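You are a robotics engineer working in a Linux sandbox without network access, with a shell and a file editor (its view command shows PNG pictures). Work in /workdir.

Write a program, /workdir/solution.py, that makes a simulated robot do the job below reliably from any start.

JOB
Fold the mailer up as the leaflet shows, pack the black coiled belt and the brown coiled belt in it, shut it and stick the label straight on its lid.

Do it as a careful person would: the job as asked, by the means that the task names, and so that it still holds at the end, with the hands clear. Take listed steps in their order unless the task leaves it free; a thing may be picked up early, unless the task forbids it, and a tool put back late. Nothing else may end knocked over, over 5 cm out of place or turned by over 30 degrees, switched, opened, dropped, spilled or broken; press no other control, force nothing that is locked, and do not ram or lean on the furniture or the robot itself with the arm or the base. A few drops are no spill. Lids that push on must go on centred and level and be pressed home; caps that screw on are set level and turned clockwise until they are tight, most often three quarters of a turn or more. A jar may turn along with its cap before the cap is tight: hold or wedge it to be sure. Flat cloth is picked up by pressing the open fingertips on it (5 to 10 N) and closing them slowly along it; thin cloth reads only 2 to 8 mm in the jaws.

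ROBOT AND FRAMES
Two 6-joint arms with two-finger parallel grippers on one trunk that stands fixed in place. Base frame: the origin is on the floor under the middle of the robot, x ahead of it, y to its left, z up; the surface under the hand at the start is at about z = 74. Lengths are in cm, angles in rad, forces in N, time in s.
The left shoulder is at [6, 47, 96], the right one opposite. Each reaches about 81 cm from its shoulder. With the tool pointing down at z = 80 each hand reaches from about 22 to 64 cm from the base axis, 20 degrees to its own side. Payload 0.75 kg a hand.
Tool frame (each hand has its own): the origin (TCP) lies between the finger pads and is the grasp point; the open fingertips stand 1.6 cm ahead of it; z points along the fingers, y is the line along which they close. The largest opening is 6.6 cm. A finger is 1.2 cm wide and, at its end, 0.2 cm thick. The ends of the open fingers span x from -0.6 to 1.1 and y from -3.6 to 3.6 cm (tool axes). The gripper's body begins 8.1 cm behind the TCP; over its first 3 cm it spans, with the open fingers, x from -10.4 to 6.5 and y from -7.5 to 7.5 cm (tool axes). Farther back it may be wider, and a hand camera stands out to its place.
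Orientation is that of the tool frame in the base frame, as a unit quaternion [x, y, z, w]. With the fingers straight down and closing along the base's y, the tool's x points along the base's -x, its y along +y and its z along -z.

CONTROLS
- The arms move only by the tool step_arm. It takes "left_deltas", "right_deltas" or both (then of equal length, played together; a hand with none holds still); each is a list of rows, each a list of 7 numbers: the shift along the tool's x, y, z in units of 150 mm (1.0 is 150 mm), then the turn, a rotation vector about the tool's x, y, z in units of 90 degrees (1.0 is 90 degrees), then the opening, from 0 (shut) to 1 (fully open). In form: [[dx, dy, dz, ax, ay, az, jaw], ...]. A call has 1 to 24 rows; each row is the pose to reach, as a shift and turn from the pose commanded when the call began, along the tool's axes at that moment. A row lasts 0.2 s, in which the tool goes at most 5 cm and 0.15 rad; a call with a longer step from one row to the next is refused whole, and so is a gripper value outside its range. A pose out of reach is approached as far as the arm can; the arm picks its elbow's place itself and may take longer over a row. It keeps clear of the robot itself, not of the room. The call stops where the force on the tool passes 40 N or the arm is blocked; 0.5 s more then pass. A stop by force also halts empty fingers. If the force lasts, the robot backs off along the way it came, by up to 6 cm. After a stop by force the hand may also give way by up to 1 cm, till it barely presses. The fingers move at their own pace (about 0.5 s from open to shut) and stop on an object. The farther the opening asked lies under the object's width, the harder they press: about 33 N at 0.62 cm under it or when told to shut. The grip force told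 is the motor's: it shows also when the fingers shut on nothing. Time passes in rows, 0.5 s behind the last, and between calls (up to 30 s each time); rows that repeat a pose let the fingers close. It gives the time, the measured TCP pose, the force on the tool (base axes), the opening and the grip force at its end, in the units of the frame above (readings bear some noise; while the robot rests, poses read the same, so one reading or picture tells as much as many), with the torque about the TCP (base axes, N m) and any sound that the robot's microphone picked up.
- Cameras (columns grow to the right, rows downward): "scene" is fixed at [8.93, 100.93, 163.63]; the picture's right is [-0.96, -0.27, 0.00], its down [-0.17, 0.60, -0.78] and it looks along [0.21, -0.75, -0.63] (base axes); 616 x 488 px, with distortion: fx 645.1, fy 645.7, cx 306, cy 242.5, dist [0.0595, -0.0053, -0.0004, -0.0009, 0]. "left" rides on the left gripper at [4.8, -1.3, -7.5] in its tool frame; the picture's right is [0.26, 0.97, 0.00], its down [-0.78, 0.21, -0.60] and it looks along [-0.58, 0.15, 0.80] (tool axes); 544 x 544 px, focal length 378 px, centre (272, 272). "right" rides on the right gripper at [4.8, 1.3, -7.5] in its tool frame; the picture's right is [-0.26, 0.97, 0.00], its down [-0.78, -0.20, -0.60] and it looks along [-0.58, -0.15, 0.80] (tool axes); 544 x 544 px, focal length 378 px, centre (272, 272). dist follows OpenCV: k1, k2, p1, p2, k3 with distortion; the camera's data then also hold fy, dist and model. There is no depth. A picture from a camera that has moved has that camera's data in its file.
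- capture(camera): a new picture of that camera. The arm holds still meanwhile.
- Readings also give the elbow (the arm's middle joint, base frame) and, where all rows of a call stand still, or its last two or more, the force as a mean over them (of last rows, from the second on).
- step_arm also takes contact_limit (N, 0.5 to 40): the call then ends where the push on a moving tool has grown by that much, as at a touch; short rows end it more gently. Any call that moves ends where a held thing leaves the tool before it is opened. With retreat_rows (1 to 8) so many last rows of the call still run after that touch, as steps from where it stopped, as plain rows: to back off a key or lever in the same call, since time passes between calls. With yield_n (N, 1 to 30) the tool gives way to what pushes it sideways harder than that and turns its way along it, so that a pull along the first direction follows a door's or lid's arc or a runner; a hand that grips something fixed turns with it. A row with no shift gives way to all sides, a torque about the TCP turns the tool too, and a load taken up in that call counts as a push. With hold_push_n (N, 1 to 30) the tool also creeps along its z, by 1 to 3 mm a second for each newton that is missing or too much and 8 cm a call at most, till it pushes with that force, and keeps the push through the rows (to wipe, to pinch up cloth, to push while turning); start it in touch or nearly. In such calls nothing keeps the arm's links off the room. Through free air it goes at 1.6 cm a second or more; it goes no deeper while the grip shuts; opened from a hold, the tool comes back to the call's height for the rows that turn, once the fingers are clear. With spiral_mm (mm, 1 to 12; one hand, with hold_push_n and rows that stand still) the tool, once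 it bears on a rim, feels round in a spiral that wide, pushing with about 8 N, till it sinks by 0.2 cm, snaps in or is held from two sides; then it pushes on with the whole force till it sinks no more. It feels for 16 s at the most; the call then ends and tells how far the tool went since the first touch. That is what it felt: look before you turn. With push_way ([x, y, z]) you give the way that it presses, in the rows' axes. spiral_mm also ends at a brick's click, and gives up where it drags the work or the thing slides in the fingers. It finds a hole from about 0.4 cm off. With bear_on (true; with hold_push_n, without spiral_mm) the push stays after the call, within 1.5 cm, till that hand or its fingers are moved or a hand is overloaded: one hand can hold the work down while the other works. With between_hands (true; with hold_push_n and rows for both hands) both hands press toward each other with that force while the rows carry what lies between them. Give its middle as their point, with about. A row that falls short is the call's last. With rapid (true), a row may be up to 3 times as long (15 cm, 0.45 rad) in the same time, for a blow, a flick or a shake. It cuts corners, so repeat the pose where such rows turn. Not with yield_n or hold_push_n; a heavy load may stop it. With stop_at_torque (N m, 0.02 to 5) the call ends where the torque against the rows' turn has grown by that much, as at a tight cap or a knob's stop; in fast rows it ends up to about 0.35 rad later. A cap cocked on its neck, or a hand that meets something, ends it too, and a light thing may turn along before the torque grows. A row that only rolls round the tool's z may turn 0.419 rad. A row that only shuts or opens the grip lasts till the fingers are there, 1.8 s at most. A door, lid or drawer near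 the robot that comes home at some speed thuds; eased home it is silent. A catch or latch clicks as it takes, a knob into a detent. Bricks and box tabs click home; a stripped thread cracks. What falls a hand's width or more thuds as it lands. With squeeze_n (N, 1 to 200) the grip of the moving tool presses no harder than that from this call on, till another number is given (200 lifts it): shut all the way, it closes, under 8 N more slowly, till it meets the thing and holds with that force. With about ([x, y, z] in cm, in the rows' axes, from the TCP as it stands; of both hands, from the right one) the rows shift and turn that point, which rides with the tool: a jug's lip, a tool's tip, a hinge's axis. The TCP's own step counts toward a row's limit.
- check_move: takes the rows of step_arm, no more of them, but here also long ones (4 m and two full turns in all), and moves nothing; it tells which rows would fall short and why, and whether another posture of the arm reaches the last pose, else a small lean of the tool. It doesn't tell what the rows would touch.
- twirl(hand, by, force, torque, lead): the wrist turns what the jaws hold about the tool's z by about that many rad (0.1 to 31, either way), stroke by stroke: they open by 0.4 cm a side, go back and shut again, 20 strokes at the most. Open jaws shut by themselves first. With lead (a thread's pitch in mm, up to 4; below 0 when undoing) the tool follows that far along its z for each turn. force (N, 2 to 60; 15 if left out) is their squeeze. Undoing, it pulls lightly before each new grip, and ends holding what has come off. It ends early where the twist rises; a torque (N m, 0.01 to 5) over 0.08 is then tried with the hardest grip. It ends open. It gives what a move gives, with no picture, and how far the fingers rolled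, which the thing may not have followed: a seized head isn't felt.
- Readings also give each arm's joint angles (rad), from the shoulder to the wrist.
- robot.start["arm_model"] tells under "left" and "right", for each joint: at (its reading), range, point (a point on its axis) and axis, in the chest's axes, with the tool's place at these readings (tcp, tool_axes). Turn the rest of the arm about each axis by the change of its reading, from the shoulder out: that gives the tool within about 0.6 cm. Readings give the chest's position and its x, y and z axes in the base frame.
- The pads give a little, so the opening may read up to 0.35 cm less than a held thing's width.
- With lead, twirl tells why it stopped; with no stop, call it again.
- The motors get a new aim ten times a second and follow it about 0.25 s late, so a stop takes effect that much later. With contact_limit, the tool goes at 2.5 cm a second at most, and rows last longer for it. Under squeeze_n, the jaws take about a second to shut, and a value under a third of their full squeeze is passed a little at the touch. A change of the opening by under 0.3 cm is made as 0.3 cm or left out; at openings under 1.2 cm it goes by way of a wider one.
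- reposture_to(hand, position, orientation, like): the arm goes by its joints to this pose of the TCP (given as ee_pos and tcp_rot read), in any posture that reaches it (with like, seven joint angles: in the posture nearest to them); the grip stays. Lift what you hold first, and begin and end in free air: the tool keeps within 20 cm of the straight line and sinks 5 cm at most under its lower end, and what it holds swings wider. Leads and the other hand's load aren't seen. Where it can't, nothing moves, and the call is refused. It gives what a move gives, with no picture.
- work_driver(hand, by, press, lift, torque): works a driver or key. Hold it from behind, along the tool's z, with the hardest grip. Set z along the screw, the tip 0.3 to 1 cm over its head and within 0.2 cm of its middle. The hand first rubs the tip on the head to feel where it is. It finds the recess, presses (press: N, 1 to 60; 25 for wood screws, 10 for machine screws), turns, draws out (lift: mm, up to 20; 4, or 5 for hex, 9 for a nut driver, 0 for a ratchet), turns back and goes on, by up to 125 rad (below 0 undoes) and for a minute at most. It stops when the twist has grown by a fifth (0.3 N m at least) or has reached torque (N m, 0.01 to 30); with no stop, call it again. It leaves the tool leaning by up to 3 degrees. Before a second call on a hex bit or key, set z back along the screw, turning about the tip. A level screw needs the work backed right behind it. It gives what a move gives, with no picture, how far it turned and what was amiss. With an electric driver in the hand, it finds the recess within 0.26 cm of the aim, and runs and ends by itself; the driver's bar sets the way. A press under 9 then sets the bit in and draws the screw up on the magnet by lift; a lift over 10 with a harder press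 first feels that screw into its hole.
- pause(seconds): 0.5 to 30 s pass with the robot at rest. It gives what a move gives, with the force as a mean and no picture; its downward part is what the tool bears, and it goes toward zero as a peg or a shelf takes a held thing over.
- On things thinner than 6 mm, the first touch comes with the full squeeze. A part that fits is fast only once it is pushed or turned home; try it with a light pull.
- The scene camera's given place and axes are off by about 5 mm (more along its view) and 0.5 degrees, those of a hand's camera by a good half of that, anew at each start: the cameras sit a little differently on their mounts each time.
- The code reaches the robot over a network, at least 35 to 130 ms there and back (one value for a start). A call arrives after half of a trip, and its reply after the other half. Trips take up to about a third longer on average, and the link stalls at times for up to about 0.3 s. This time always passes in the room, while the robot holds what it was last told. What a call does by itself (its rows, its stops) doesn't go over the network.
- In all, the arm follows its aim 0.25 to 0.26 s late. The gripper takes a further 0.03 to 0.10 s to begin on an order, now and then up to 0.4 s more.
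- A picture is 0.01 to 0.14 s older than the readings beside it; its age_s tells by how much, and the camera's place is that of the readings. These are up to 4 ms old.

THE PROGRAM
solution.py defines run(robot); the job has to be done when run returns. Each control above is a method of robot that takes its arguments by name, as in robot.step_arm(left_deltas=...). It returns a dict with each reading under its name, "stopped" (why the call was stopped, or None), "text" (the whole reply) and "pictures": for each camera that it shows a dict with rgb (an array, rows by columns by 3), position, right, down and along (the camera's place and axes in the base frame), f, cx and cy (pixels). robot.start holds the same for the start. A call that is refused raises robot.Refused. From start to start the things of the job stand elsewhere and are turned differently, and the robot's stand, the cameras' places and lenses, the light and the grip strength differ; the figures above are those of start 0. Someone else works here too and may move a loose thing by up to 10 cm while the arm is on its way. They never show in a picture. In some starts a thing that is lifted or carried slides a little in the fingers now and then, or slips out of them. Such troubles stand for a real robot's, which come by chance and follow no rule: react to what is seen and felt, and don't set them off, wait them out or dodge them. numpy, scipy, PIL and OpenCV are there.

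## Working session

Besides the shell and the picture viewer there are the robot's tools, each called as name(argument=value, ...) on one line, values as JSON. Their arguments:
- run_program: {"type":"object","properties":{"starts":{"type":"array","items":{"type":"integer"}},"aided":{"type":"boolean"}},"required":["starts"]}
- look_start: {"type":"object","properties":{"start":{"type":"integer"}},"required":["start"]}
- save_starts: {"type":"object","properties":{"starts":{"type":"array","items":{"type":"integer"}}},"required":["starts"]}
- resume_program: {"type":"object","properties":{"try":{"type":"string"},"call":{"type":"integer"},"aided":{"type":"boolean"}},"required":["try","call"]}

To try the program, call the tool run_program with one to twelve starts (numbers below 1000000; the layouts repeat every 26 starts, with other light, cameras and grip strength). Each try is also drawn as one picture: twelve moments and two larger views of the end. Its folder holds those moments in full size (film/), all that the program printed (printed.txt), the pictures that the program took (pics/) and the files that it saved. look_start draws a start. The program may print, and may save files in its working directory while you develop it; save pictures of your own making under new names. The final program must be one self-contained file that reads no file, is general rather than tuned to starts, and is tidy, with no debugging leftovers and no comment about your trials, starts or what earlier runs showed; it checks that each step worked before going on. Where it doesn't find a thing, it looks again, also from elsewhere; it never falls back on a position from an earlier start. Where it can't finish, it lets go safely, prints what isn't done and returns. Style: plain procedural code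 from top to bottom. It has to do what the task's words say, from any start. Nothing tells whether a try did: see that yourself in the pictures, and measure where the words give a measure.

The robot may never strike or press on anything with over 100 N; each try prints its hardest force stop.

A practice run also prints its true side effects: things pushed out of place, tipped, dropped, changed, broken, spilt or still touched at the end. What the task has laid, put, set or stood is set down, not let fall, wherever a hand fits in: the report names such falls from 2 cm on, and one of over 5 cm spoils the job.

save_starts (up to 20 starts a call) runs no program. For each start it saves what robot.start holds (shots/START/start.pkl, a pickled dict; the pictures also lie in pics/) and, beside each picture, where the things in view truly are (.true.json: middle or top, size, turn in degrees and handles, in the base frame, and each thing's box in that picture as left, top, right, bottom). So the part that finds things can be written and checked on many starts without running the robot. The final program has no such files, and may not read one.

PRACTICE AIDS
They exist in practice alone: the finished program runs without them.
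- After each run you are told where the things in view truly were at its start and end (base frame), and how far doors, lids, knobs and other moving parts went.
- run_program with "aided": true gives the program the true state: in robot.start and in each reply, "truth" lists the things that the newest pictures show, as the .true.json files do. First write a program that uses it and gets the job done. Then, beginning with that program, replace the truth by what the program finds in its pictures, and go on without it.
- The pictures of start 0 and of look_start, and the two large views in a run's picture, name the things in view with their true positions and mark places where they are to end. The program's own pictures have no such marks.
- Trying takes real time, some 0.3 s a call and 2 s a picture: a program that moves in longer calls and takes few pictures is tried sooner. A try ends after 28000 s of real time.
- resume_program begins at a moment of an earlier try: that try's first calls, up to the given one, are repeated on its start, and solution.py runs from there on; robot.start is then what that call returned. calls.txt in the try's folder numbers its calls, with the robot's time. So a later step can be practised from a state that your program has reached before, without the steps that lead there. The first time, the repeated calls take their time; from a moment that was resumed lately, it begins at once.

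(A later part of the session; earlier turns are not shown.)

```bash
cd /workdir && cat src/d_hold.py src/e_fold.py
```

```text
# ---------------------------------------------------------------- holding and sliding the mailer

def lowest(R):
    """How far the lowest corner of a fingertip lies under its middle."""
    return 0.48 * abs(R[2, 0]) + 0.28 * abs(R[2, 1])


def raised(pose, by):
    return pose._replace(p=pose.p + by * Z, push=np.zeros(3))


def travel(h, pose, height=None):
    """Go to a pose through free air, turning the wrist the way that its joints allow."""
    first = S[h]['goal']
    q0, q1 = inverse(h, first.p, first.R), inverse(h, pose.p, pose.R)
    way = []
    for t in np.linspace(0, 1, 7)[1:-1]:
        way.append(between(first, pose, t)._replace(R=forward(h, q0 + (q1 - q0) * t)[1]))
    if height is not None:
        way = [raised(p, max(0, TABLE + height - p.p[2])) for p in [first] + way + [pose]]
    return move(step=4, **{h: way + [pose]})


def touch_down(h, point, R, jaw, finger=0):
    """Set a fingertip on the surface at a point; returns the height at which it reads there."""
    level = np.array([point[0], point[1], point[2] + lowest(R)])
    move(**{h: at(h, level + 1.4 * Z, R, jaw, finger)})
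    move(step=0.4, **{h: at(h, level - 0.35 * Z, R, jaw, finger)})
    return tip(h, finger)[2]


def hold(h, x, y, R, force=22):
    """Press the mailer on the table with the shut fingers."""
    travel(h, at(h, [x, y, 9], R))
    held(h, x, y, R)
    z = touch_down(h, [x, y, CARD], R, 0.0)
    move(**{h: at(h, [x, y, z], R, push=-force * Z)})


def lift_off(h, height=9.0):
    goal = S[h]['goal']
    unheld(h)
    move(**{h: [raised(goal, 0), raised(goal, 1), raised(goal, height)]})


def slide(h, box):
    """Drag the mailer with the hand that presses it."""
    old, goal = np.array(S['box']), S[h]['goal']
    p, R = true_pose(h)
    spot, heading = to_box(p + TIP_Z * R[:, 2]), R[:, 1]
    local, axes = to_box(goal.p), box_axes().T @ goal.R
    way = []
    for t in np.linspace(0, 1, 9)[1:]:
        S['box'] = old + t * (box - old)
        way.append(goal._replace(p=to_base(local), R=box_axes() @ axes))
    move(step=0.8, **{h: way})
    p, R = true_pose(h)
    angle = old[2] + wrap(np.arctan2(R[1, 1], R[0, 1]) - np.arctan2(heading[1], heading[0]))
    S['box'] = np.r_[(p + TIP_Z * R[:, 2] - rot(2, angle) @ spot)[:2], angle]


# ---------------------------------------------------------------- getting under a flat panel

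def pitched(out, pitch, finger, side=0):
    """Tool axes that close along `out` and lean that way, with the given finger as the outer one."""
    along = out * sin(pitch) + Z * cos(pitch)
    return frame(-along * cos(side) - np.cross(Z, out) * sin(side), finger * (out * cos(pitch) - Z * sin(pitch)))


def pry(h, foot, out, reach, finger, force=12):
    """Bend a flat panel up with a fingertip that presses on its edge, so that it stays half raised.

    `foot` lies under the crease, and the edge lies `reach` from it along `out`.
    """
    foot, R = np.array([*foot, 0.0]), pitched(out, 9, finger)
    travel(h, at(h, foot + (reach + 0.8) * out + 8 * Z, R, 0.7, finger))
    level = touch_down(h, foot + (reach + 0.8) * out, R, 0.7, finger)

    def radial(a):
        return cos(a) * out + sin(a) * Z

    def on_arc(a, r, push=(0, 0, 0)):
        return at(h, foot + level * Z + r * radial(a), R, 0.7, finger, push)

    def radius():
        d = tip(h, finger) - foot - level * Z
        return np.hypot(d[2], d @ out)
    move(step=0.3, **{h: [on_arc(0, reach - 0.1, -f * out - 10 * Z) for f in (force / 2, force)]})
    edge = radius()
    print('   pry in', round(edge - reach, 2), tip(h, finger), end=' ')
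    for a in (12, 22, 32, 44, 56, 68, 78):
        push = 3 * radial(a + 90) - force * np.interp(a, [32, 80], [1, 0.5]) * radial(a)
        move(step=0.5, **{h: on_arc(a, edge - 0.1, push)})
        d = tip(h, finger) - foot - level * Z
        print('%.0f:%.2f' % (np.degrees(np.arctan2(d[2], d @ out)), radius() - edge), end=' ')
        if radius() < edge - 0.7 and not dry():
            print('slipped')
            break
    print()
    wait(2)
    move(step=1, **{h: [on_arc(a, edge + 0.3), on_arc(a, edge + 1.3), on_arc(45, reach + 2.5)]})
    return a > 55


def scoop(h, foot, out, reach, finger, side, depth=2.8):
    """Come under a half raised panel with the outer finger and push it up till it stands against the pad."""
    foot, R = np.array([*foot, 0.0]), pitched(out, 9, finger, side)

    def under_edge(a, under):
        edge = foot + CARD / 2 * (Z + out) + reach * (cos(a) * out + sin(a) * Z)
        return edge - under * (cos(81) * out + sin(81) * Z)
    first = under_edge(20, 1.0) + 1.2 * out
    points = [first + 5 * Z, first, under_edge(20, 1.0), under_edge(40, 1.3), under_edge(60, 2.0), under_edge(81, depth)]
    move(**{h: [at(h, point, R, 0.7, finger) for point in points[:2]]})
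    move(step=0.6, **{h: [at(h, point, R, 0.7, finger) for point in points[2:]]})


# ---------------------------------------------------------------- bending panels

def own(h, name):
    """A panel's full name; of a pair, the one on this hand's side is meant."""
    return name if name in PANELS else h + ' ' + name


def bent(h, fold):
    return {**S['fold'], **{own(h, name): a for name, a in fold.items()}}


def spot(h, name, point, fold=None):
    """Where a point of the flat blank is at these crease angles, in the terms of `at`."""
    return mirror(h) @ folded(own(h, name), mirror(h) @ point, bent(h, fold or {}))


def axes(h, name, fold=None):
    """How a panel is turned at these crease angles, in the terms of `at`."""
    return mirror(h) @ panel_pose(own(h, name), bent(h, fold or {}))[0] @ mirror(h)


def stages(h, folds, parts=6):
    """Crease angles at small steps from the present ones through these."""
    steps, last = [], {name: S['fold'].get(own(h, name), 0) for fold in folds for name in fold}
    for fold in folds:
        steps += [{name: a + u * (fold.get(name, a) - a) for name, a in last.items()}
                  for u in np.linspace(0, 1, parts + 1)[1:]]
        last = steps[-1]
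    return steps


def bend(h, name, folds, pose_for, step=1.5):
    """Move the hand as `pose_for` says while the creases go through these angles."""
    steps = stages(h, folds)
    way = [pose_for(fold) for fold in steps]
    for pose, fold in zip(way, steps):
        check_fold(h, pose, bent(h, fold), (own(h, name),))
    S['fold'] = bent(h, steps[-1])
    return move(step=step, **{h: way})


def pinched(h, name, point, R, jaw=0.0):
    """For `bend`: the hand keeps its place and its axes on a panel."""
    return lambda fold: at(h, spot(h, name, point, fold), axes(h, name, fold) @ R, jaw)


def let_go(h, jaw=0.3, back=5):
    goal = S[h]['goal']._replace(jaw=jaw, push=np.zeros(3))
    move(**{h: goal})
    move(**{h: goal._replace(p=goal.p - back * goal.R[:, 2])})


def wait(seconds):
    S['reply'] = S['robot'].pause(seconds=seconds)


# ---------------------------------------------------------------- folding

def raise_back_wall(h, home):
    S['tag'] = 'back pry'
    hold(OTHER[h], 7.6, 3, leaning(-5, 35), force=28)
    pry(h, [7.6, 8.48], Y, 4.57, 45, force=12)
    S['moving'] = (own(h, 'back ear'),)
    scoop(h, [7.4, 8.48], Y, 4.57, 35, 3.0, side=-35)
    S['fold'][own(h, 'back ear')] = 55
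    grip = pinched(h, 'back ear', [7.4, 10.05, CARD / 2], frame([-sin(35), -cos(35), 0], -Z))
    move(step=1.2, rest=1, **{h: grip({})})
    lift_off(OTHER[h], 6)
    travel(OTHER[h], park_pose(OTHER[h]))
    S['tag'] = 'back raise'
    bend(h, 'back ear', [{'back': 45, 'back ear': 30}, {'back': 75, 'back ear': 10}], grip)
    old, way = S['box'], []
    for u in np.linspace(0, 1, 5)[1:]:
        S['box'] = old + u * (home - old)
        way.append(grip({}))
    move(step=1, **{h: way})
    bend(h, 'back ear', [{'back': 106, 'back ear': 5}], grip)
    angles('top', ('scene', OTHER[h]))
    wait(10)
    bend(h, 'back ear', [{'back': 66, 'back ear': 15}], grip)
    let_go(h, 0.6)
    S['moving'] = ()


def overfold_back_wall(h, top):
    S['tag'] = 'back over'
    name, rest = own(h, 'back ear'), S['fold']['back']
    R, point = frame([-sin(30), -cos(30), 0], -Z), np.array([8.4, 10.05, CARD / 2])
    grip, opened = pinched(h, 'back ear', point, R), pinched(h, 'back ear', point, R, 0.45)
    travel(h, pinched(h, 'back ear', point - 5.5 * R[:, 2], R, 0.45)({}))
    S['moving'] = (name,)
    move(step=1.2, rest=1, **{h: [opened({}), grip({}), grip({})]})
    bend(h, 'back ear', [{'back': 90, 'back ear': -12}, {'back': top, 'back ear': -60}], grip)
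    angles('over', (OTHER[h], 'scene')); print(force(h))
    wait(10)
    bend(h, 'back ear', [{'back': 88, 'back ear': -15}], grip)
    let_go(h)
    S['moving'] = ()


def pry_front_wall(h):
    S['tag'] = 'front pry'; S['region'] = ([-2, 0, 2], [2, 4])
    hold(OTHER[h], 0, 3, leaning(0, 40, 0), force=30)
    pry(h, [-5.15, -2.2], -X, 5.85, 40, force=15)
    S['fold']['front'] = 10
    lift_off(h, 8)
    lift_off(OTHER[h], 8)


def overfold_front_wall(h, top):
    S['tag'] = 'front over'; S['region'] = ([1.5, 2.5, 3.5], [5, 7])
    y = 2.5
    hold(OTHER[h], 2.5, 6, leaning(0, 40, 0))
    R, finger = pitched(-X, 20, -1), -1
    travel(h, at(h, [-11.9, y, 5], R, 0.5, finger))
    level = touch_down(h, [-11.9, y, 0], R, 0.5, finger)
    move(step=0.4, **{h: at(h, [-10.8, y, level], R, 0.5, finger, -3 * Z)})

    def pushing(fold, force=1):
        a = fold['front']
        point = spot(h, 'front', [-5.15 - np.interp(a, [8, 30, 60], [5.6, 5.0, 4.5]), y, -0.1], fold)
        return at(h, point, R, 0.5, finger, force * a / 25 * axes(h, 'front', fold)[:, 2])
    bend(h, 'front', [{'front': 30}, {'front': 60}, {'front': top}], pushing, step=0.8)
    angles('front top', (h,))
    wait(10)
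    bend(h, 'front', [{'front': 90}, {'front': 65}], lambda fold: pushing(fold, 0))
    S['fold']['front'] = 88
    lift_off(h, 8)
    lift_off(OTHER[h], 8)


def fold_ear(h, wall, top=160):
    name, out = wall + ' ear', 1 if wall == 'back' else -1

    def pushing(fold):
        a = fold[name]
        point = [out * np.interp(a, [30, 120], [6.3, 7.0]), np.interp(a, [0, 90], [12.1, 11.8]), -0.6]
        R = leaning(np.interp(a, [60, 120], [-4, -17 * out]), 48, 35)
        return at(h, spot(h, name, point, fold) + np.clip(a / 150, 0, 0.5) * Z, R)
    rest = S['fold'].get(own(h, name), 0)
    start = pushing({name: rest - 18})
    outside = start._replace(p=start.p - 5 * start.R[:, 2])
    travel(h, outside, 9)
    move(**{h: start})
    S['fold'][own(h, name)] = rest - 18
    bend(h, name, [{name: 60}, {name: top}], pushing, step=1)
    angles('ear top', (h,))
    wait(8)
    bend(h, name, [{name: 72}], pushing)
    S['fold'][own(h, name)] = 88
    let_go(h, 0.0)


def right_front_wall(h):
    def pushing(fold):
        return at(h, spot(h, 'front', [-8.6, 7.2, -0.5], fold), leaning(-12, 50, 35))
    start = pushing({'front': 58})
    travel(h, start._replace(p=start.p - 5 * start.R[:, 2]))
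    move(**{h: start})
    S['fold']['front'] = 58
    bend(h, 'front', [{'front': 96}], pushing, step=0.6)
    angles('righted', (h,))
    bend(h, 'front', [{'front': 70}], pushing)
    S['fold']['front'] = 88
    let_go(h, 0.0, 10)


def right_back_wall(h):
    def pushing(fold):
        return at(h, spot(h, 'wing', [17.5, 10.3, -0.5], fold), leaning(15, 35, 105))
    start = pushing({'back': 64})
    travel(h, start._replace(p=start.p + 5 * SIDE[h] * box_axes()[:, 1]))
    move(**{h: start})
    S['fold']['back'] = 64
    bend(h, 'wing', [{'back': 94, 'lid': 10}], pushing, step=0.8)
    angles('righted', (h, 'scene'))
    bend(h, 'wing', [{'back': 76, 'lid': 0}], pushing)
    S['fold']['back'] = 84
    move(**{h: S[h]['goal']._replace(p=S[h]['goal'].p + 7 * SIDE[h] * box_axes()[:, 1])})


def push_front_wall(h, top, hold_s=0):
    R, finger = pitched(-X, 20, -1), -1

    def pushing(fold, force=1):
        a = fold['front']
        point = spot(h, 'front', [-5.15 - np.interp(a, [8, 30, 60], [5.6, 5.0, 4.5]), 2.5, -0.1], fold)
        return at(h, point, R, 0.5, finger, force * a / 25 * axes(h, 'front', fold)[:, 2])
    S['moving'] = ('front',)
    first = S['fold']['front'] - 14
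    travel(h, raised(pushing({'front': first}, 0), 4), 9)
    S['fold']['front'] = first
    bend(h, 'front', [{'front': top}], lambda fold: pushing(fold, 0.3), step=0.8)
    angles('front top', (h,))
    bend(h, 'front', [{'front': 76}], lambda fold: pushing(fold, 0))
    S['fold']['front'] = 88
    lift_off(h, 6)
    S['moving'] = ()


def hold_back_wall(h):
    R, point = frame([-sin(28), -cos(28), 0], -Z), np.array([8.4, 7.0, CARD / 2])
    grip, opened = pinched(h, 'back', point, R), pinched(h, 'back', point, R, 0.6)
    travel(h, pinched(h, 'back', point - 7.5 * R[:, 2], R, 0.6)({}))
    S['moving'] = ('back', own(h, 'back ear'), own(h, 'wing'))
    move(step=1.2, rest=1, **{h: [opened({}), grip({}), grip({})]})
    bend(h, 'back', [{'back': 92}], grip)
    S['moving'] = ()


def lift_side_wall(h, x=-2.2):
    S['moving'] = (own(h, 'inner'), own(h, 'top'))
    pry(h, [x, 15.4], Y, 5.4, -1)
    scoop(h, [x, 15.4], Y, 5.4, -1, 8)
    S['fold'][own(h, 'inner')] = 81
    R = frame([sin(8), -cos(8), 0], Z)
    grip = pinched(h, 'inner', [x, 18.0, CARD / 2], R)
    move(step=1.2, rest=1, **{h: grip({})})
    print('pinched', S['reply'][h + '_finger_gap'])
    bend(h, 'inner', [{'outer': 40, 'top': 5, 'inner': 40}, {'outer': 80, 'top': 0, 'inner': 0}], grip, step=1)
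    foot(h, 'lifted')
    deep = pinched(h, 'inner', [x, 14.6, CARD / 2], R)
    move(step=0.7, **{h: [grip({})._replace(jaw=0.14), deep({})._replace(jaw=0.14)]})
    foot(h, 'slid')
    move(rest=3, **{h: deep({})})
    foot(h, 'deep')
    bend(h, 'inner', [{'outer': 45, 'top': 48}], deep, step=1)
    foot(h, 'half')
    bend(h, 'inner', [{'outer': 10, 'top': 88}], deep, step=1)
    foot(h, 'low')
    wait(3)
    bend(h, 'inner', [{'outer': 91, 'top': -10}], deep, step=1)
    foot(h, 'high')
    wait(5)
    bend(h, 'inner', [{'outer': 55, 'top': 20}], deep)
    let_go(h, 0.6, 7)
    S['fold'] = bent(h, {'outer': 50, 'top': 15, 'inner': 24})
    angles('eased', (h, 'scene'), take=True)
    S['moving'] = ()


def roll_side_wall(h, x=-1.0):
    def rolling(fold):
        facing = fold['outer'] + fold['top'] + fold['inner']
        point = spot(h, 'inner', [x, 15.4 + np.interp(facing, [130, 170], [2.8, 3.9]), -0.1], fold)
        lean = np.interp(facing, [70, 130, 175, 245], [15, 33, 33, 0])
        jaw = min(np.interp(facing, [70, 130], [0.3, 1]), (9.1 - point[1]) / cos(lean) / GAP if facing > 160 else 1)
        return at(h, point, leaning(-8, lean, -90), jaw, 1)
    first = {'outer': 32, 'top': 12, 'inner': 20}
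    start = rolling(first)
    travel(h, start._replace(p=start.p + 2.5 * SIDE[h] * box_axes()[:, 1]), 14)
    S['fold'] = bent(h, first)
    for fold in ({'outer': 91, 'top': 25, 'inner': 25}, {'outer': 91, 'top': 45, 'inner': 40}, {'outer': 91, 'top': 68, 'inner': 58}, {'outer': 90, 'top': 84, 'inner': 76}):
        bend(h, 'inner', [fold], rolling, step=1)
        foot(h, 'roll')
    R = leaning(-8, 0, -90)
    move(step=0.5, rest=2, **{h: at(h, [x, 8.48, 3.0], R)})
    foot(h, 'squeezed')
    move(rest=4, options=dict(squeeze_n=14), **{h: at(h, [x, 8.48, 3.0], R)})
    foot(h, 'eased')
    move(step=0.25, **{h: [at(h, [x, 8.48, 2.8], R, push=-16 * Z), at(h, [x, 8.48, 1.2], R, push=-16 * Z)]})
    foot(h, 'dragged')
    move(options=dict(squeeze_n=200), **{h: at(h, [x, 8.48, 1.2], R, 0.4)})
    S['fold'] = bent(h, {'top': 90, 'inner': 90})
    let_go(h, 0.4, 7)
    foot(h, 'free')


def grip_side_wall(h):
    R, point = leaning(-42, 0, 90), np.array([0.3, 8.48, 3.9])
    S['moving'] = tuple(own(h, n) for n in ('outer', 'top', 'inner', 'front ear', 'back ear'))
    travel(h, at(h, point - 6 * R[:, 2], R, 0.5))
    move(step=1.2, rest=1, **{h: [at(h, point, R, 0.5), at(h, point, R), at(h, point, R, push=-6 * Z)]})
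    S['moving'] = ()
```

```bash
cd /workdir && cat src/b_vision.py src/c_setup.py src/z_dev.py; cat dev/dry.py build.sh
```

```text
# ---------------------------------------------------------------- cameras

MOUNT = np.array([4.82, -1.28, -7.48]), turn([-0.5436, -0.4184, 1.264])
FINGER_OUTLINES = (np.array([(100, 171.5), (149, 165), (154.8, 166.5), (152.5, 200), (128, 245)]),
                   np.array([(440, 254), (393.5, 225.5), (391, 225.3), (376.5, 253), (385, 303)]))
HALF_OUTLINE = np.array([
    (-9.97, 0), (-10.1, 0.52), (-10.5, 0.92), (-11.0, 1.05), (-11.0, 8.48), (-10.78, 8.5), (-10.63, 10.7),
    (-9.25, 13.05), (-5.9, 13.05), (-5.5, 12.7), (-5.25, 12.7), (-5.25, 14.6), (-4.85, 14.6), (-4.55, 20.8),
    (-0.9, 20.8), (-0.75, 21.15), (0.75, 21.15), (0.9, 20.8), (4.55, 20.8), (4.85, 14.6), (5.25, 14.6),
    (5.25, 12.7), (5.5, 12.7), (5.9, 13.05), (9.25, 13.05), (10.63, 10.7), (10.78, 8.5), (11.25, 7.75),
    (11.65, 9.2), (12.25, 10.1), (13.0, 10.9), (14.1, 11.75), (15.4, 12.55), (18.4, 12.55), (20.05, 7.75),
    (20.85, 7.75), (20.85, 7.2), (24.2, 7.2), (25.0, 7.0), (25.6, 6.55), (26.0, 5.9), (26.1, 5.3), (26.1, 0)])
OUTLINE = np.vstack([HALF_OUTLINE, (HALF_OUTLINE * [1, -1])[-2:0:-1]])


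def mount(h, cal):
    """Place and axes of a hand's camera in its tool frame."""
    c, R = MOUNT
    if h == 'right':
        c, R = c * [1, -1, 1], np.diag([1, -1, 1]) @ R @ np.diag([-1, 1, 1])
    return c + cal[6:9], turn(cal[9:12]) @ R


def place_camera(view, cal):
    """Set a hand picture's camera from its joint readings and a calibration."""
    p, R = forward(view['name'], view['q'] + joint_error(cal, view['q']))
    c, axes = mount(view['name'], cal)
    view['place'], view['axes'] = p + R @ c, R @ axes


def look(name):
    """A new picture with its camera, a grey image and a measure of how card-coloured it is."""
    reply = S['robot'].capture(camera=name)
    pic = reply['pictures'][name]
    rgb = cv2.GaussianBlur(pic['rgb'].astype(np.float32), (0, 0), 0.8)
    view = dict(name=name, rgb=rgb, grey=rgb.mean(2), warm=rgb[..., 0] - rgb[..., 2],
                f=np.array([pic['f'], pic.get('fy', pic['f'])]), centre=np.array([pic['cx'], pic['cy']]) - 0.5,
                dist=pic.get('dist'), place=np.array(pic['position']),
                axes=np.column_stack([pic['right'], pic['down'], pic['along']]))
    if name in HANDS:
        view['q'] = read_joints(name)
        view['jaw'] = S['reply'][name + '_finger_gap'] / GAP
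        place_camera(view, S[name]['cal'])
    keep(view, reply)
    return view


def project(view, points):
    Q = (points - view['place']) @ view['axes']
    xy = Q[..., :2] / np.maximum(Q[..., 2:], 1e-3)
    if view['dist'] is not None:
        k1, k2, p1, p2, k3 = view['dist']
        xy = np.clip(xy, -1.5, 1.5)
        x, y = xy[..., 0], xy[..., 1]
        r2 = x * x + y * y
        g = 1 + r2 * (k1 + r2 * (k2 + r2 * k3))
        xy = np.stack([x * g + 2 * p1 * x * y + p2 * (r2 + 2 * x * x),
                       y * g + p1 * (r2 + 2 * y * y) + 2 * p2 * x * y], -1)
    return view['centre'] + view['f'] * xy


def sample(image, uv, order=1):
    return map_coordinates(image, [uv[..., 1], uv[..., 0]], order=order, mode='constant')


def placed(points, box):
    return points @ rot(2, box[2]).T + [box[0], box[1], TABLE]


def along_outline(polygon, step, shortest):
    """Points along a clockwise polygon with their outward normals."""
    points, normals = [], []
    for a, b in zip(polygon, np.roll(polygon, -1, 0)):
        length = np.linalg.norm(b - a)
        if length >= shortest:
            d = (b - a) / length
            n = max(1, int((length - 0.3) / step))
            for t in (np.arange(n) + 0.5) / n:
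                points.append([*(a + d * (0.15 + t * (length - 0.3))), CARD])
                normals.append([-d[1], d[0], 0])
    return np.array(points), np.array(normals)


RIM, RIM_OUT = along_outline(OUTLINE, 0.35, 0.9)


def find_edges(view, points, outward, reach):
    """Near each model point, where the card's colour ends: usable ones, pixels, pixel normals."""
    u = project(view, points)
    t = project(view, points + 0.05 * np.cross([0, 0, 1], outward)) - u
    n = np.column_stack([t[:, 1], -t[:, 0]]) / (np.linalg.norm(t, axis=1, keepdims=True) + 1e-9)
    n *= np.sign(((project(view, points + 0.05 * outward) - u) * n).sum(1))[:, None]
    s = np.arange(-reach - 1.5, reach + 1.6, 0.5)
    profile = sample(view['warm'], u[:, None] + s[None, :, None] * n[:, None])
    drop, s = profile[:, :-6] - profile[:, 6:], s[3:-3]
    k = np.clip((drop * (1 - 0.3 * (s / reach) ** 2)).argmax(1), 1, len(s) - 2)
    a, b, c = (drop[np.arange(len(k)), k + d] for d in (-1, 0, 1))
    edge = u + (s[k] + 0.25 * np.clip((a - c) / np.minimum(a - 2 * b + c, -1e-6), -1, 1))[:, None] * n
    inside = sample(view['grey'], edge - 4 * n)
    good = ((b > 0.09 * inside) & (inside > 25) & (sample(view['grey'], edge + 9 * n) > 0.5 * inside)
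            & ((points - view['place']) @ view['axes'][:, 2] > 3))
    return good, edge, n


def match_blank(view, box):
    """Match the flat blank's outline in one picture whose camera may be some degrees off."""
    view = dict(view)
    points, outward = placed(RIM, box), RIM_OUT @ rot(2, box[2]).T
    share = view['warm'] / (view['grey'] + 20)
    card = (share > 0.17).astype(np.float32)
    bare = ((share < 0.12) & (view['grey'] > 50)).astype(np.float32)
    axes, best = view['axes'], (-1, None)
    for a in np.radians(np.arange(-8, 8.1)):
        for b in np.radians(np.arange(-8, 8.1)):
            view['axes'] = axes @ turn([a, b, 0])
            score = (sample(card, project(view, points - 0.6 * outward), 0)
                     * sample(bare, project(view, points + 0.6 * outward), 0)).sum()
            best = max(best, (score, view['axes']), key=lambda x: x[0])
    view['axes'] = best[1]
    for reach in (30, 22, 15, 10, 6, 4, 3):
        good, edge, n = find_edges(view, points, outward, reach)
        if good.sum() < 30:
            return None
        axes, place = view['axes'], view['place']

        def misfit(v):
            view['axes'], view['place'] = axes @ turn(v[:3]), place + v[3:]
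            return np.r_[((project(view, points[good]) - edge[good]) * n[good]).sum(1), v[3:] * reach / 12]
        left = misfit(least_squares(misfit, np.zeros(6), loss='cauchy', f_scale=reach / 5).x)[:-3]
    close = np.flatnonzero(good)[abs(left) < 1.5]
    if len(close) < 50 or len(close) < 0.7 * good.sum():
        return None
    return RIM[close], edge[close], n[close]


def find_fingertips(h, views):
    """The pixels of the two open fingertips, from pictures with different backgrounds."""
    grey = np.minimum(np.mean([v['grey'] for v in views], 0), 110)
    if h == 'right':
        grey = grey[:, ::-1]
    found = []
    for sign, outline in zip((1, -1), FINGER_OUTLINES):
        points, normals = [], []
        for a, b in zip(outline[:-1], outline[1:]):
            length = np.linalg.norm(b - a)
            if length > 10:
                d = (b - a) / length
                points += [a + d * t for t in np.linspace(3, length - 3, 12)]
                normals += [sign * np.array([d[1], -d[0]])] * 12
        shift = np.zeros(2)
        for span in (np.arange(-40, 41.0), np.arange(-1, 1.01, 0.1)):
            shifts = shift + np.stack(np.meshgrid(span, span), -1).reshape(-1, 2)
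            uv, n = shifts[:, None] + np.array(points), 1.2 * np.array(normals)
            contrast = (sample(grey, uv + n) - sample(grey, uv - n)).reshape(len(shifts), 3, -1).mean(2)
            shift = shifts[np.sqrt(np.maximum(contrast, 0)).sum(1).argmax()]
        found.append(outline[2:4].mean(0) + shift)
    if h == 'right':
        found = [[grey.shape[1] - 1 - u, v] for u, v in found[::-1]]
    return np.array(found)


def fit_arms(views):
    """Joint offsets and camera mounts of both arms, and the blank's place, from its outline."""
    tips = {h: find_fingertips(h, [v for v in views if v['name'] == h]) for h in HANDS}
    views = [v for v in views if v['match'] is not None]
    spread = np.r_[[0.03] * 6, [0.3] * 3, [0.006] * 3, [0.008] * 2]
    scale = np.r_[spread, spread, 2, 2, 0.1]
    start = np.r_[np.zeros(28), S['box']]
    start[[13, 27]] = 0.01

    def misfit(v):
        cal = {'left': v[:14], 'right': v[14:28]}
        parts = [(v - start) / scale]
        for view in views:
            place_camera(view, cal[view['name']])
            points, edge, n = view['match']
            parts.append(((project(view, placed(points, v[28:])) - edge) * n).sum(1) / 3)
        for h in HANDS:
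            place, axes = mount(h, cal[h])
            ends = np.array([[TIP_X, -3.28, TIP_Z], [TIP_X, 3.28, TIP_Z]])
            parts.append((project({**views[0], 'place': place, 'axes': axes}, ends) - tips[h]).ravel() / 0.7)
        return np.concatenate(parts)
    fit = least_squares(misfit, start, x_scale=scale, loss='soft_l1')
    S['left']['cal'], S['right']['cal'], S['box'] = fit.x[:14], fit.x[14:28], fit.x[28:]
    return 3 * np.median(abs(misfit(fit.x)[31:]))


# ---------------------------------------------------------------- getting ready

def park_pose(h):
    return Pose(np.array([27.0, 36.0 * SIDE[h], 101.0]), DOWN, 1.0)


def viewing_pose(h, target, distance, lean, roll):
    """A pose whose camera looks at a point, the fingers leaning by (x, y) and rolled."""
    R = frame([lean[0], lean[1], -1], [-sin(roll), cos(roll), 0])
    return Pose(target - R @ (np.array([4.8, 0, -7.5]) + distance * unit([-0.42, 0, 0.9])), R, 1.0)


def calibration_poses(h):
    """Some well spread poses from which the hand sees much of the blank's outline."""
    rng = np.random.default_rng(0)
    poses = []
    while len(poses) < 250:
        target = to_base([rng.uniform(-3, 16), rng.uniform(-11, 11), 0])
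        pose = viewing_pose(h, target, rng.uniform(20, 32), rng.uniform(-0.7, 0.7, 2), rng.uniform(-100, 100))
        p, R = pose[:2]
        if (slack(h, p, R) > 0.15 and abs(inverse(h, p, R)[3]) < 1.3 and 86 < p[2] < 98 and 27 < p[0] < 50
                and (p - 20 * R[:, 2])[0] > 26):
            poses.append(pose)
    joints = np.array([inverse(h, pose.p, pose.R) for pose in poses]) * [2, 2, 1.5, 1, 1, 0.6]
    chosen = [int(np.argmin(np.linalg.norm(joints - joints.mean(0), axis=1)))]
    while len(chosen) < 7:
        chosen.append(int(np.argmax(np.linalg.norm(joints[:, None] - joints[chosen], axis=2).min(1))))
    return [poses[i] for i in sorted(chosen, key=lambda i: joints[i, 5])]


def calibrate():
    views = []
    for h in HANDS:
        for pose in calibration_poses(h):
            move(step=4, **{h: pose})
            views.append(look(h))
            views[-1]['match'] = match_blank(views[-1], S['box'])
        move(step=4, **{h: park_pose(h)})
    misfit = fit_arms(views)
    print('calibrated', misfit, [0 if v['match'] is None else len(v['match'][0]) for v in views], S['box'])
    for h in HANDS:
        S[h]['goal'] = Pose(*forward(h, S[h]['q'] + joint_error(S[h]['cal'], S[h]['q'])), 1.0)
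        print(h, np.degrees(S[h]['cal'][:6]), S[h]['cal'][6:9], np.degrees(S[h]['cal'][9:]))


import pickle, time
from scipy.spatial import cKDTree
np.set_printoptions(precision=2, suppress=True, linewidth=160)
LOG, MOVES, WARNED = [], [], set()
NAMES = {'front': 'front wall', 'back': 'back wall', 'lid': 'lid', 'tuck': 'tuck flap'}
for _h in HANDS:
    NAMES.update({_h + ' ' + a: _h + ' ' + b for a, b in (('front ear', 'front ear'), ('back ear', 'back ear'), ('wing', 'lid wing'), ('outer', 'outer wall'), ('top', 'wall top'), ('inner', 'inner wall'))})
def dry(): return 'DRY' in globals()
def warn(kind, who, *rest):
    if (kind, who, S.get('tag')) not in WARNED: print('  !!', kind, S.get('tag'), who, *rest)
    WARNED.add((kind, who, S.get('tag')))
def keep(view, reply):
    if reply.get('truth'): S['truth'] = reply['truth']
    LOG.append(dict(name=view['name'], rgb=reply['pictures'][view['name']]['rgb'], view={k: v for k, v in view.items() if k not in ('rgb', 'grey', 'warm')}, fold=dict(S['fold']),
                    truth=reply.get('truth'), box=np.array(S.get('box', [0, 0, 0])), tag=S.get('tag'), t=S['reply']['time_s'], hands={h: (*true_pose(h), S['reply'][h+'_finger_gap']/GAP) for h in HANDS}))
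def note(reply):
    MOVES.append({h: dict(sent=S[h]['sent'], read=read_pose(h), F=reply[h+'_contact_force'], T=reply[h+'_torque'], goal=tuple(S[h]['goal']), true=true_pose(h), stopped=reply['stopped'] or any('out of reach' in k for k in reply), way=S[h]['way'].copy(), tag=S.get('tag')) for h in HANDS})
    if reply.get('truth'): S['truth'] = reply['truth']
    for k in reply:
        if k not in S['robot'].start and not any(w in k for w in ('mean force', 'joints allow', 'truth', 'stops so far')):
            if 'reach' in k: warn('REACH', k[:5], str(reply[k])[:120], 't=%.0f' % reply['time_s'])
            else: print('  **', S.get('tag'), 't=%.0f' % reply['time_s'], k, ':', str(reply[k])[:90])
def T():
    return {t['name']: t for t in S.get('truth') or S['robot'].start.get('truth') or []}
def now(name):
    return T().get('mailer ' + NAMES[name], {}).get('now', np.nan)
def true_box():
    m = T()['mailer']; return np.array([*m['centre'][:2], np.radians(m['yaw'] + 90)])
def short(n): return ''.join(w[0] for w in n.split()) if ' ' in n else n
def angles(tag='', cams=(), take=False):
    """print the true angles; take: adopt them and the box pose"""
    if not S.get('truth') or dry(): return
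    seen = dict(T())
    for c in cams:
        look(c); seen.update(T())
    m = seen.get('mailer'); f = {n: seen['mailer ' + k]['now'] for n, k in NAMES.items() if 'mailer ' + k in seen}
    g = S.get('gauge', np.array([0.24, -0.27, -0.003]))
    print(tag, 't=%.0f' % S['reply']['time_s'], '(%.1f %.1f %.1f y%d t%d)' % (*to_box(m['centre'] + np.r_[g[:2], 0]), m['yaw'] + 90 - np.degrees(S['box'][2]), m['tilt']) if m else '',
          ' '.join('%s=%.0f' % (short(n), a) for n, a in f.items() if abs(a) > 0.9))
    if take:
        S['fold'].update(f)
        if m: S['box'] = np.array([*m['centre'][:2], np.radians(m['yaw'] + 90)]) + g
def force(h):
    return mirror(h) @ box_axes().T @ np.array(S['reply'][h + '_contact_force'])
def save_state(name):
    d = {k: (dict(v, goal=tuple(v['goal'])) if k in HANDS else v) for k, v in S.items() if k not in ('robot', 'reply')}
    pickle.dump(d, open(name + '.pkl', 'wb'))
    print('STATE', name, 'at time', S['reply']['time_s'])
def load_state(path):
    S.update(pickle.load(open(path, 'rb')))
    for h in HANDS: S[h]['goal'] = Pose(*S[h]['goal'])
def dump():
    pickle.dump(LOG, open('log.pkl', 'wb')); pickle.dump(MOVES, open('moves.pkl', 'wb'))
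def _frustum(a, b, d=0.8):
    a, b = np.array(a, float), np.array(b, float); out = []
    n = max(2, int(abs(a[4] - b[4]) / d) + 1)
    for k, t in enumerate(np.linspace(0, 1, n)):
        x0, x1, y0, y1, z = a + t * (b - a)
        xs = np.linspace(x0, x1, max(2, int(abs(x1 - x0) / d) + 1)); ys = np.linspace(y0, y1, max(2, int(abs(y1 - y0) / d) + 1))
        out += [(x, y, z) for i, x in enumerate(xs) for j, y in enumerate(ys) if k in (0, n - 1) or i in (0, len(xs) - 1) or j in (0, len(ys) - 1)]
    return np.array(out)
_FING = np.vstack([_frustum((-0.17, 0.79, 0, 0.2, 1.65), (-0.6, 1.1, 0, 0.35, 0.6), 0.5), _frustum((-0.6, 1.1, 0, 0.35, 0.6), (-2.8, 2.8, 0, 2.6, -5), 0.5), _frustum((-2.8, 2.8, 0, 2.6, -5), (-2.8, 2.8, 0, 2.6, -7.4))])
_BODY = np.vstack([_frustum((-2.6, 2.6, -7.6, 7.6, -7.4), (-2.6, 2.6, -7.6, 7.6, -10.3)), _frustum((2.6, 6.5, -3, 3, -7), (2.6, 6.5, -3, 3, -9.5)),
                   _frustum((-11, -2.6, -2.2, 2.2, -9.5), (-11, -2.6, -2.2, 2.2, -13.5)), _frustum((-3.2, 3.2, -3.2, 3.2, -10.3), (-3.2, 3.2, -3.2, 3.2, -23), 1.2)])
def hand_local(jaw):
    f = _FING + [0, jaw * GAP / 2, 0]
    return np.vstack([f, f * [1, -1, 1], _BODY])
def hand_cloud(pose):
    return hand_local(pose.jaw) @ pose.R.T + pose.p
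def _panel_points(name):
    poly = np.array(PANELS[name][3], np.float32); lo, hi = poly.min(0), poly.max(0)
    g = np.stack(np.meshgrid(*[np.linspace(a, b, int((b - a) / 0.4) + 2) for a, b in zip(lo, hi)]), -1).reshape(-1, 2)
    g = g[[cv2.pointPolygonTest(poly, tuple(map(float, q)), True) > -0.05 for q in g]]
    return np.c_[g, np.full(len(g), CARD / 2)]
_PANEL_POINTS = {n: _panel_points(n) for n in PANELS}
def box_cloud(fold, skip=()):
    names = [n for n in PANELS if n not in skip]
    return np.vstack([folded(n, _PANEL_POINTS[n], fold) for n in names]), np.concatenate([[n] * len(_PANEL_POINTS[n]) for n in names])
OBST = []
def obstacle_gap(c):
    best = (9, None)
    for name, centre, yaw, half, top in OBST:
        q = abs((c[:, :2] - centre) @ rot(2, yaw)[:2, :2])
        side = np.linalg.norm(q, axis=1) - half if np.isscalar(half) else np.linalg.norm(np.maximum(q - half, 0), axis=1)
        d = np.hypot(np.maximum(side, 0), np.maximum(c[:, 2] - TABLE - top, 0))
        if d.min() < best[0]: best = (d.min(), name, d.argmin())
    return best
def check_path(h, path):
    if not dry(): return
    for pose in path[::-1][::2]:
        d = obstacle_gap(hand_cloud(pose))
        if d[0] < 0.8: warn('OBST', h + ' ' + d[1], round(d[0], 1), 'tool point', hand_local(pose.jaw)[d[2]], 'tcp', pose.p); break
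    if 'box' in S:
        d = obstacle_gap(placed(box_cloud(S['fold'])[0], S['box']))
        if d[0] < 0.5: warn('OBST', 'mailer ' + d[1], round(d[0], 1))
    if OTHER[h] in HELD: HELD[OTHER[h]]['hand'] += [hand_cloud(p) for p in path[::-1][::2]]; HELD[OTHER[h]]['box'].append(placed(box_cloud(S['fold'])[0], S['box']))
    s = [slack(h, p, R) for p, R, *j in path]
    if min(s) < 0:
        p, R, *j = path[int(np.argmin(s))]; warn('SLACK', h, round(min(s), 2), p, inverse(h, p, R))
    tree = cKDTree(hand_cloud(S[OTHER[h]]['goal'])); worst = (9, None); low = 9; near = 99; hit = (9, None, None)
    boxed = 'box' in S and not S.pop('checked', False)
    if boxed: pts, names = box_cloud(S['fold'], S.get('moving', ())); box = cKDTree(placed(pts, S['box']))
    for pose in path[::-1][::2]:
        loc = hand_local(pose.jaw); c = loc @ pose.R.T + pose.p; d = tree.query(c, distance_upper_bound=3)[0]
        if d.min() < worst[0]: worst = (d.min(), loc[d.argmin()])
        low = min(low, c[-len(_BODY):, 2].min() - TABLE); near = min(near, np.r_[c[c[:, 2] < 86, 0], 99].min())
        if boxed:
            m = loc[:, 2] < -1.0; d, k = box.query(c[m], distance_upper_bound=2)
            if d.min() < hit[0]: hit = (d.min(), loc[m][d.argmin()], names[k[d.argmin()]], to_box(pose.p))
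    if worst[0] < 0.9: warn('HANDS', h, round(worst[0], 1), 'at tool point', worst[1])
    if low < 0.8: warn('LOW', h, round(low, 1))
    if near < 16.5: warn('BODY', h, round(near, 1))
    if hit[0] < 0.55: warn('BOX', h + ' ' + hit[2], round(hit[0], 1), 'tool point', hit[1], 'tcp', hit[3])
def check_fold(h, pose, fold, skip=()):
    S['checked'] = True
    if not dry(): return
    if OTHER[h] in HELD: HELD[OTHER[h]]['box'].append(placed(box_cloud(fold)[0], S['box']))
    for g, ps, sk in ((h, pose, skip), (OTHER[h], S[OTHER[h]]['goal'], ())):
        pts, names = box_cloud(fold, sk); loc = hand_local(ps.jaw); loc = loc[loc[:, 2] < -1.0]
        d, k = cKDTree(placed(pts, S['box'])).query(loc @ ps.R.T + ps.p, distance_upper_bound=2)
        if d.min() < 0.55: warn('BOX', g + ' ' + names[k[d.argmin()]], round(d.min(), 1), 'tool point', loc[d.argmin()], 'tcp', to_box(ps.p), {short(n): round(a) for n, a in fold.items() if a})
HELD = {}
def held(h, x, y, R):
    if dry(): HELD[h] = dict(x=x, y=y, R=R, tag=S.get('tag'), hand=[], box=[placed(box_cloud(S['fold'])[0], S['box'])], region=S.pop('region', None))
def _thin(c, d=0.35):
    c = np.vstack(c); return c[np.unique(np.round(c / d).astype(np.int64) @ np.array([1, 4001, 16008001]), return_index=True)[1]]
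def unheld(h):
    d = HELD.pop(h, None)
    if not d or not d['hand'] or d['tag'] not in OPT: return
    hand = cKDTree(_thin(d['hand'])); box = _thin(d['box']); box = cKDTree(box[box[:, 2] > TABLE + 0.5] if (box[:, 2] > TABLE + 0.5).any() else box - 50)
    loc = hand_local(0.0)[::2]; body = loc[:, 2] < -7
    def score(x, y, R, floor=-9):
        p = at(h, [x, y, 0.4], R); sl = min(slack(h, p.p, p.R), slack(h, p.p + 8 * Z, p.R)); c = loc @ p.R.T + p.p
        low = c[body, 2].min() - TABLE; near = np.r_[c[c[:, 2] < 86, 0], 99].min()
        if min(sl * 10, low, near - 15.5) <= floor: return -9, None
        a = hand.query(c, distance_upper_bound=4)[0].min(); b = box.query(c, distance_upper_bound=4)[0].min()
        return min(sl * 10, low, near - 15.5, a, b), 'slack %.2f low %.1f x %.0f hand %.1f box %.1f' % (sl, low, near, a, b)
    print('  !! OPT', d['tag'], 'now', score(d['x'], d['y'], d['R'])[1])
    xs, ys = d['region'] or ([d['x']], [d['y']]); out = []; best = 0.3
    for x in xs:
        for y in ys:
            for lx in range(-40, 31, 10):
                for ly in range(-10, 56, 8):
                    for c in range(-180, 180, 20):
                        v, t = score(x, y, leaning(lx, ly, c), best * 0.7)
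                        if t: out.append((min(v, 3) - 0.004 * np.hypot(lx, ly), x, y, lx, ly, c, t)); best = max(best, min(v, 3))
    for i, o in enumerate(sorted(out, reverse=True)[:5]): print('  !! OPT', d['tag'], i, '%.1f' % o[0], '%g, %g, leaning(%d, %d, %d)' % o[1:6], o[6])
OPT = ()
def foot(h, tag):
    if dry() or not S.get('truth'): return
    look(h); o, t, n = [now(h + ' ' + k) for k in ('outer', 'top', 'inner')]
    a = np.radians([o, o + t, o + t + n]); y = 8.82 + np.cumsum([5.91, 0.67, 6.0] * np.cos(a)); z = 0.14 + np.cumsum([5.91, 0.67, 6.0] * np.sin(a))
    print(tag, 't=%.0f' % S['reply']['time_s'], o, t, n, 'foot %.2f %.2f' % (y[2], z[2]), 'gap', S['reply'][h + '_finger_gap'], S['reply'][h + '_grasp_force'], 'tip', tip(h), 'F', force(h))
"""dry run: python3 dev/dry.py STATE.pkl | START   (runs solution.py on an ideal robot; prints path warnings)"""
import sys, pickle, numpy as np, os, builtins
from scipy.spatial.transform import Rotation
os.makedirs('/workdir/tmp/dry', exist_ok=True)
arg = sys.argv[1] if sys.argv[1].isdigit() else os.path.abspath(sys.argv[1])
src = open('/workdir/solution.py').read()
class Fake:
    class Refused(Exception): pass
    def __init__(s):
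        s.start = pickle.load(open('/workdir/shots/%s/start.pkl' % (arg if arg.isdigit() else 20), 'rb'))
        s.r = dict(s.start); s.pose = {}; s.n = 0; s.pics = 0
        for h in ('left', 'right'):
            s.pose[h] = (np.array(s.r[h + '_ee_pos']), Rotation.from_quat(s.r[h + '_tcp_rot']).as_matrix())
        if arg.isdigit():
            import json, glob
            s.r['truth'] = [t for f in glob.glob('/workdir/shots/%s/pics/*.true.json' % arg) for t in (lambda d: d if isinstance(d, list) else d['things'])(json.load(open(f)))]
        else:
            d = pickle.load(open(arg, 'rb'))
            for h in ('left', 'right'): s.pose[h] = d[h]['sent']; s.r[h + '_finger_gap'] = d[h]['goal'][2] * 6.59
            s.r['truth'] = d.get('truth')
        s.start = s.reply()
    def reply(s):
        for h in ('left', 'right'):
            s.r[h + '_ee_pos'] = list(s.pose[h][0]); s.r[h + '_tcp_rot'] = list(Rotation.from_matrix(s.pose[h][1]).as_quat())
        s.r['stopped'] = None
        return dict(s.r)
    def step_arm(s, **k):
        s.n += 1
        for h in ('left', 'right'):
            rows = k.get(h + '_deltas')
            if rows:
                p, R = s.pose[h]; a = np.array(rows); prev = np.zeros(7)
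                for r in a:
                    if np.linalg.norm(r[:3] - prev[:3]) * 15 > 5 * (3 if k.get('rapid') else 1) or (Rotation.from_rotvec(prev[3:6] * np.pi / 2).inv() * Rotation.from_rotvec(r[3:6] * np.pi / 2)).magnitude() > 0.15 * (3 if k.get('rapid') else 1): print('  !! REFUSED', h)
                    prev = r
                s.pose[h] = (p + R @ a[-1, :3] * 15, R @ Rotation.from_rotvec(a[-1, 3:6] * np.pi / 2).as_matrix()); s.r[h + '_finger_gap'] = a[-1, 6] * 6.59; n = len(a)
        s.r['time_s'] += 0.2 * n + 0.6
        return s.reply()
    def capture(s, camera):
        s.pics += 1; return s.reply()
    def pause(s, seconds): s.r['time_s'] += seconds; return s.reply()
os.chdir('/workdir/tmp/dry')
G = {'__name__': 'sol'}
seen = set()
def quiet(*a, **k):
    t = ' '.join(str(x) for x in a)
    if t.startswith('  !!'):
        key = ' '.join(t.split()[:5] if 'SLACK' not in t else t.split()[:4])
        if key in seen: return
        seen.add(key)
    if t.startswith('  !!') or len(sys.argv) > 2: builtins.print(*a, **k)
G['print'] = quiet
exec(compile(src, 'solution.py', 'exec'), G)
G['dump'] = lambda: None; G['DRY'] = True; G['OPT'] = os.environ.get('OPT', '').split(',')
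import json, glob, re
n = arg if arg.isdigit() else int(re.search(r'start(\d+)', arg).group(1)) % 26
seen_things = {(t['name'], round(t['centre'][0])): t for f in glob.glob('/workdir/shots/%s/pics/*.true.json' % n) for t in (lambda d: d if isinstance(d, list) else d['things'])(json.load(open(f))) if 'centre' in t}
for t in seen_things.values():
    c = np.array(t['centre'][:2])
    if t['name'] == 'coiled belt': G['OBST'].append(('belt', c, 0, 3.0, 1.8))
    if t['name'] == 'label':
        a = np.radians(t['yaw'] + 90); u = np.array([np.cos(a), np.sin(a)]); G['OBST'].append(('feeder', c + 3.2 * u, a, np.array([7.3, 5.9]), 7.6))
r = Fake(); G['run'](r); [G['unheld'](h) for h in G['HANDS']]; print('dry: calls', r.n, 'pics', r.pics, 'time', round(r.r['time_s']))
#!/bin/bash
cd /workdir; cat src/[a-y]_*.py src/z_dev.py $1 > solution.py; python3 -c "import ast;ast.parse(open('/workdir/solution.py').read())"
```

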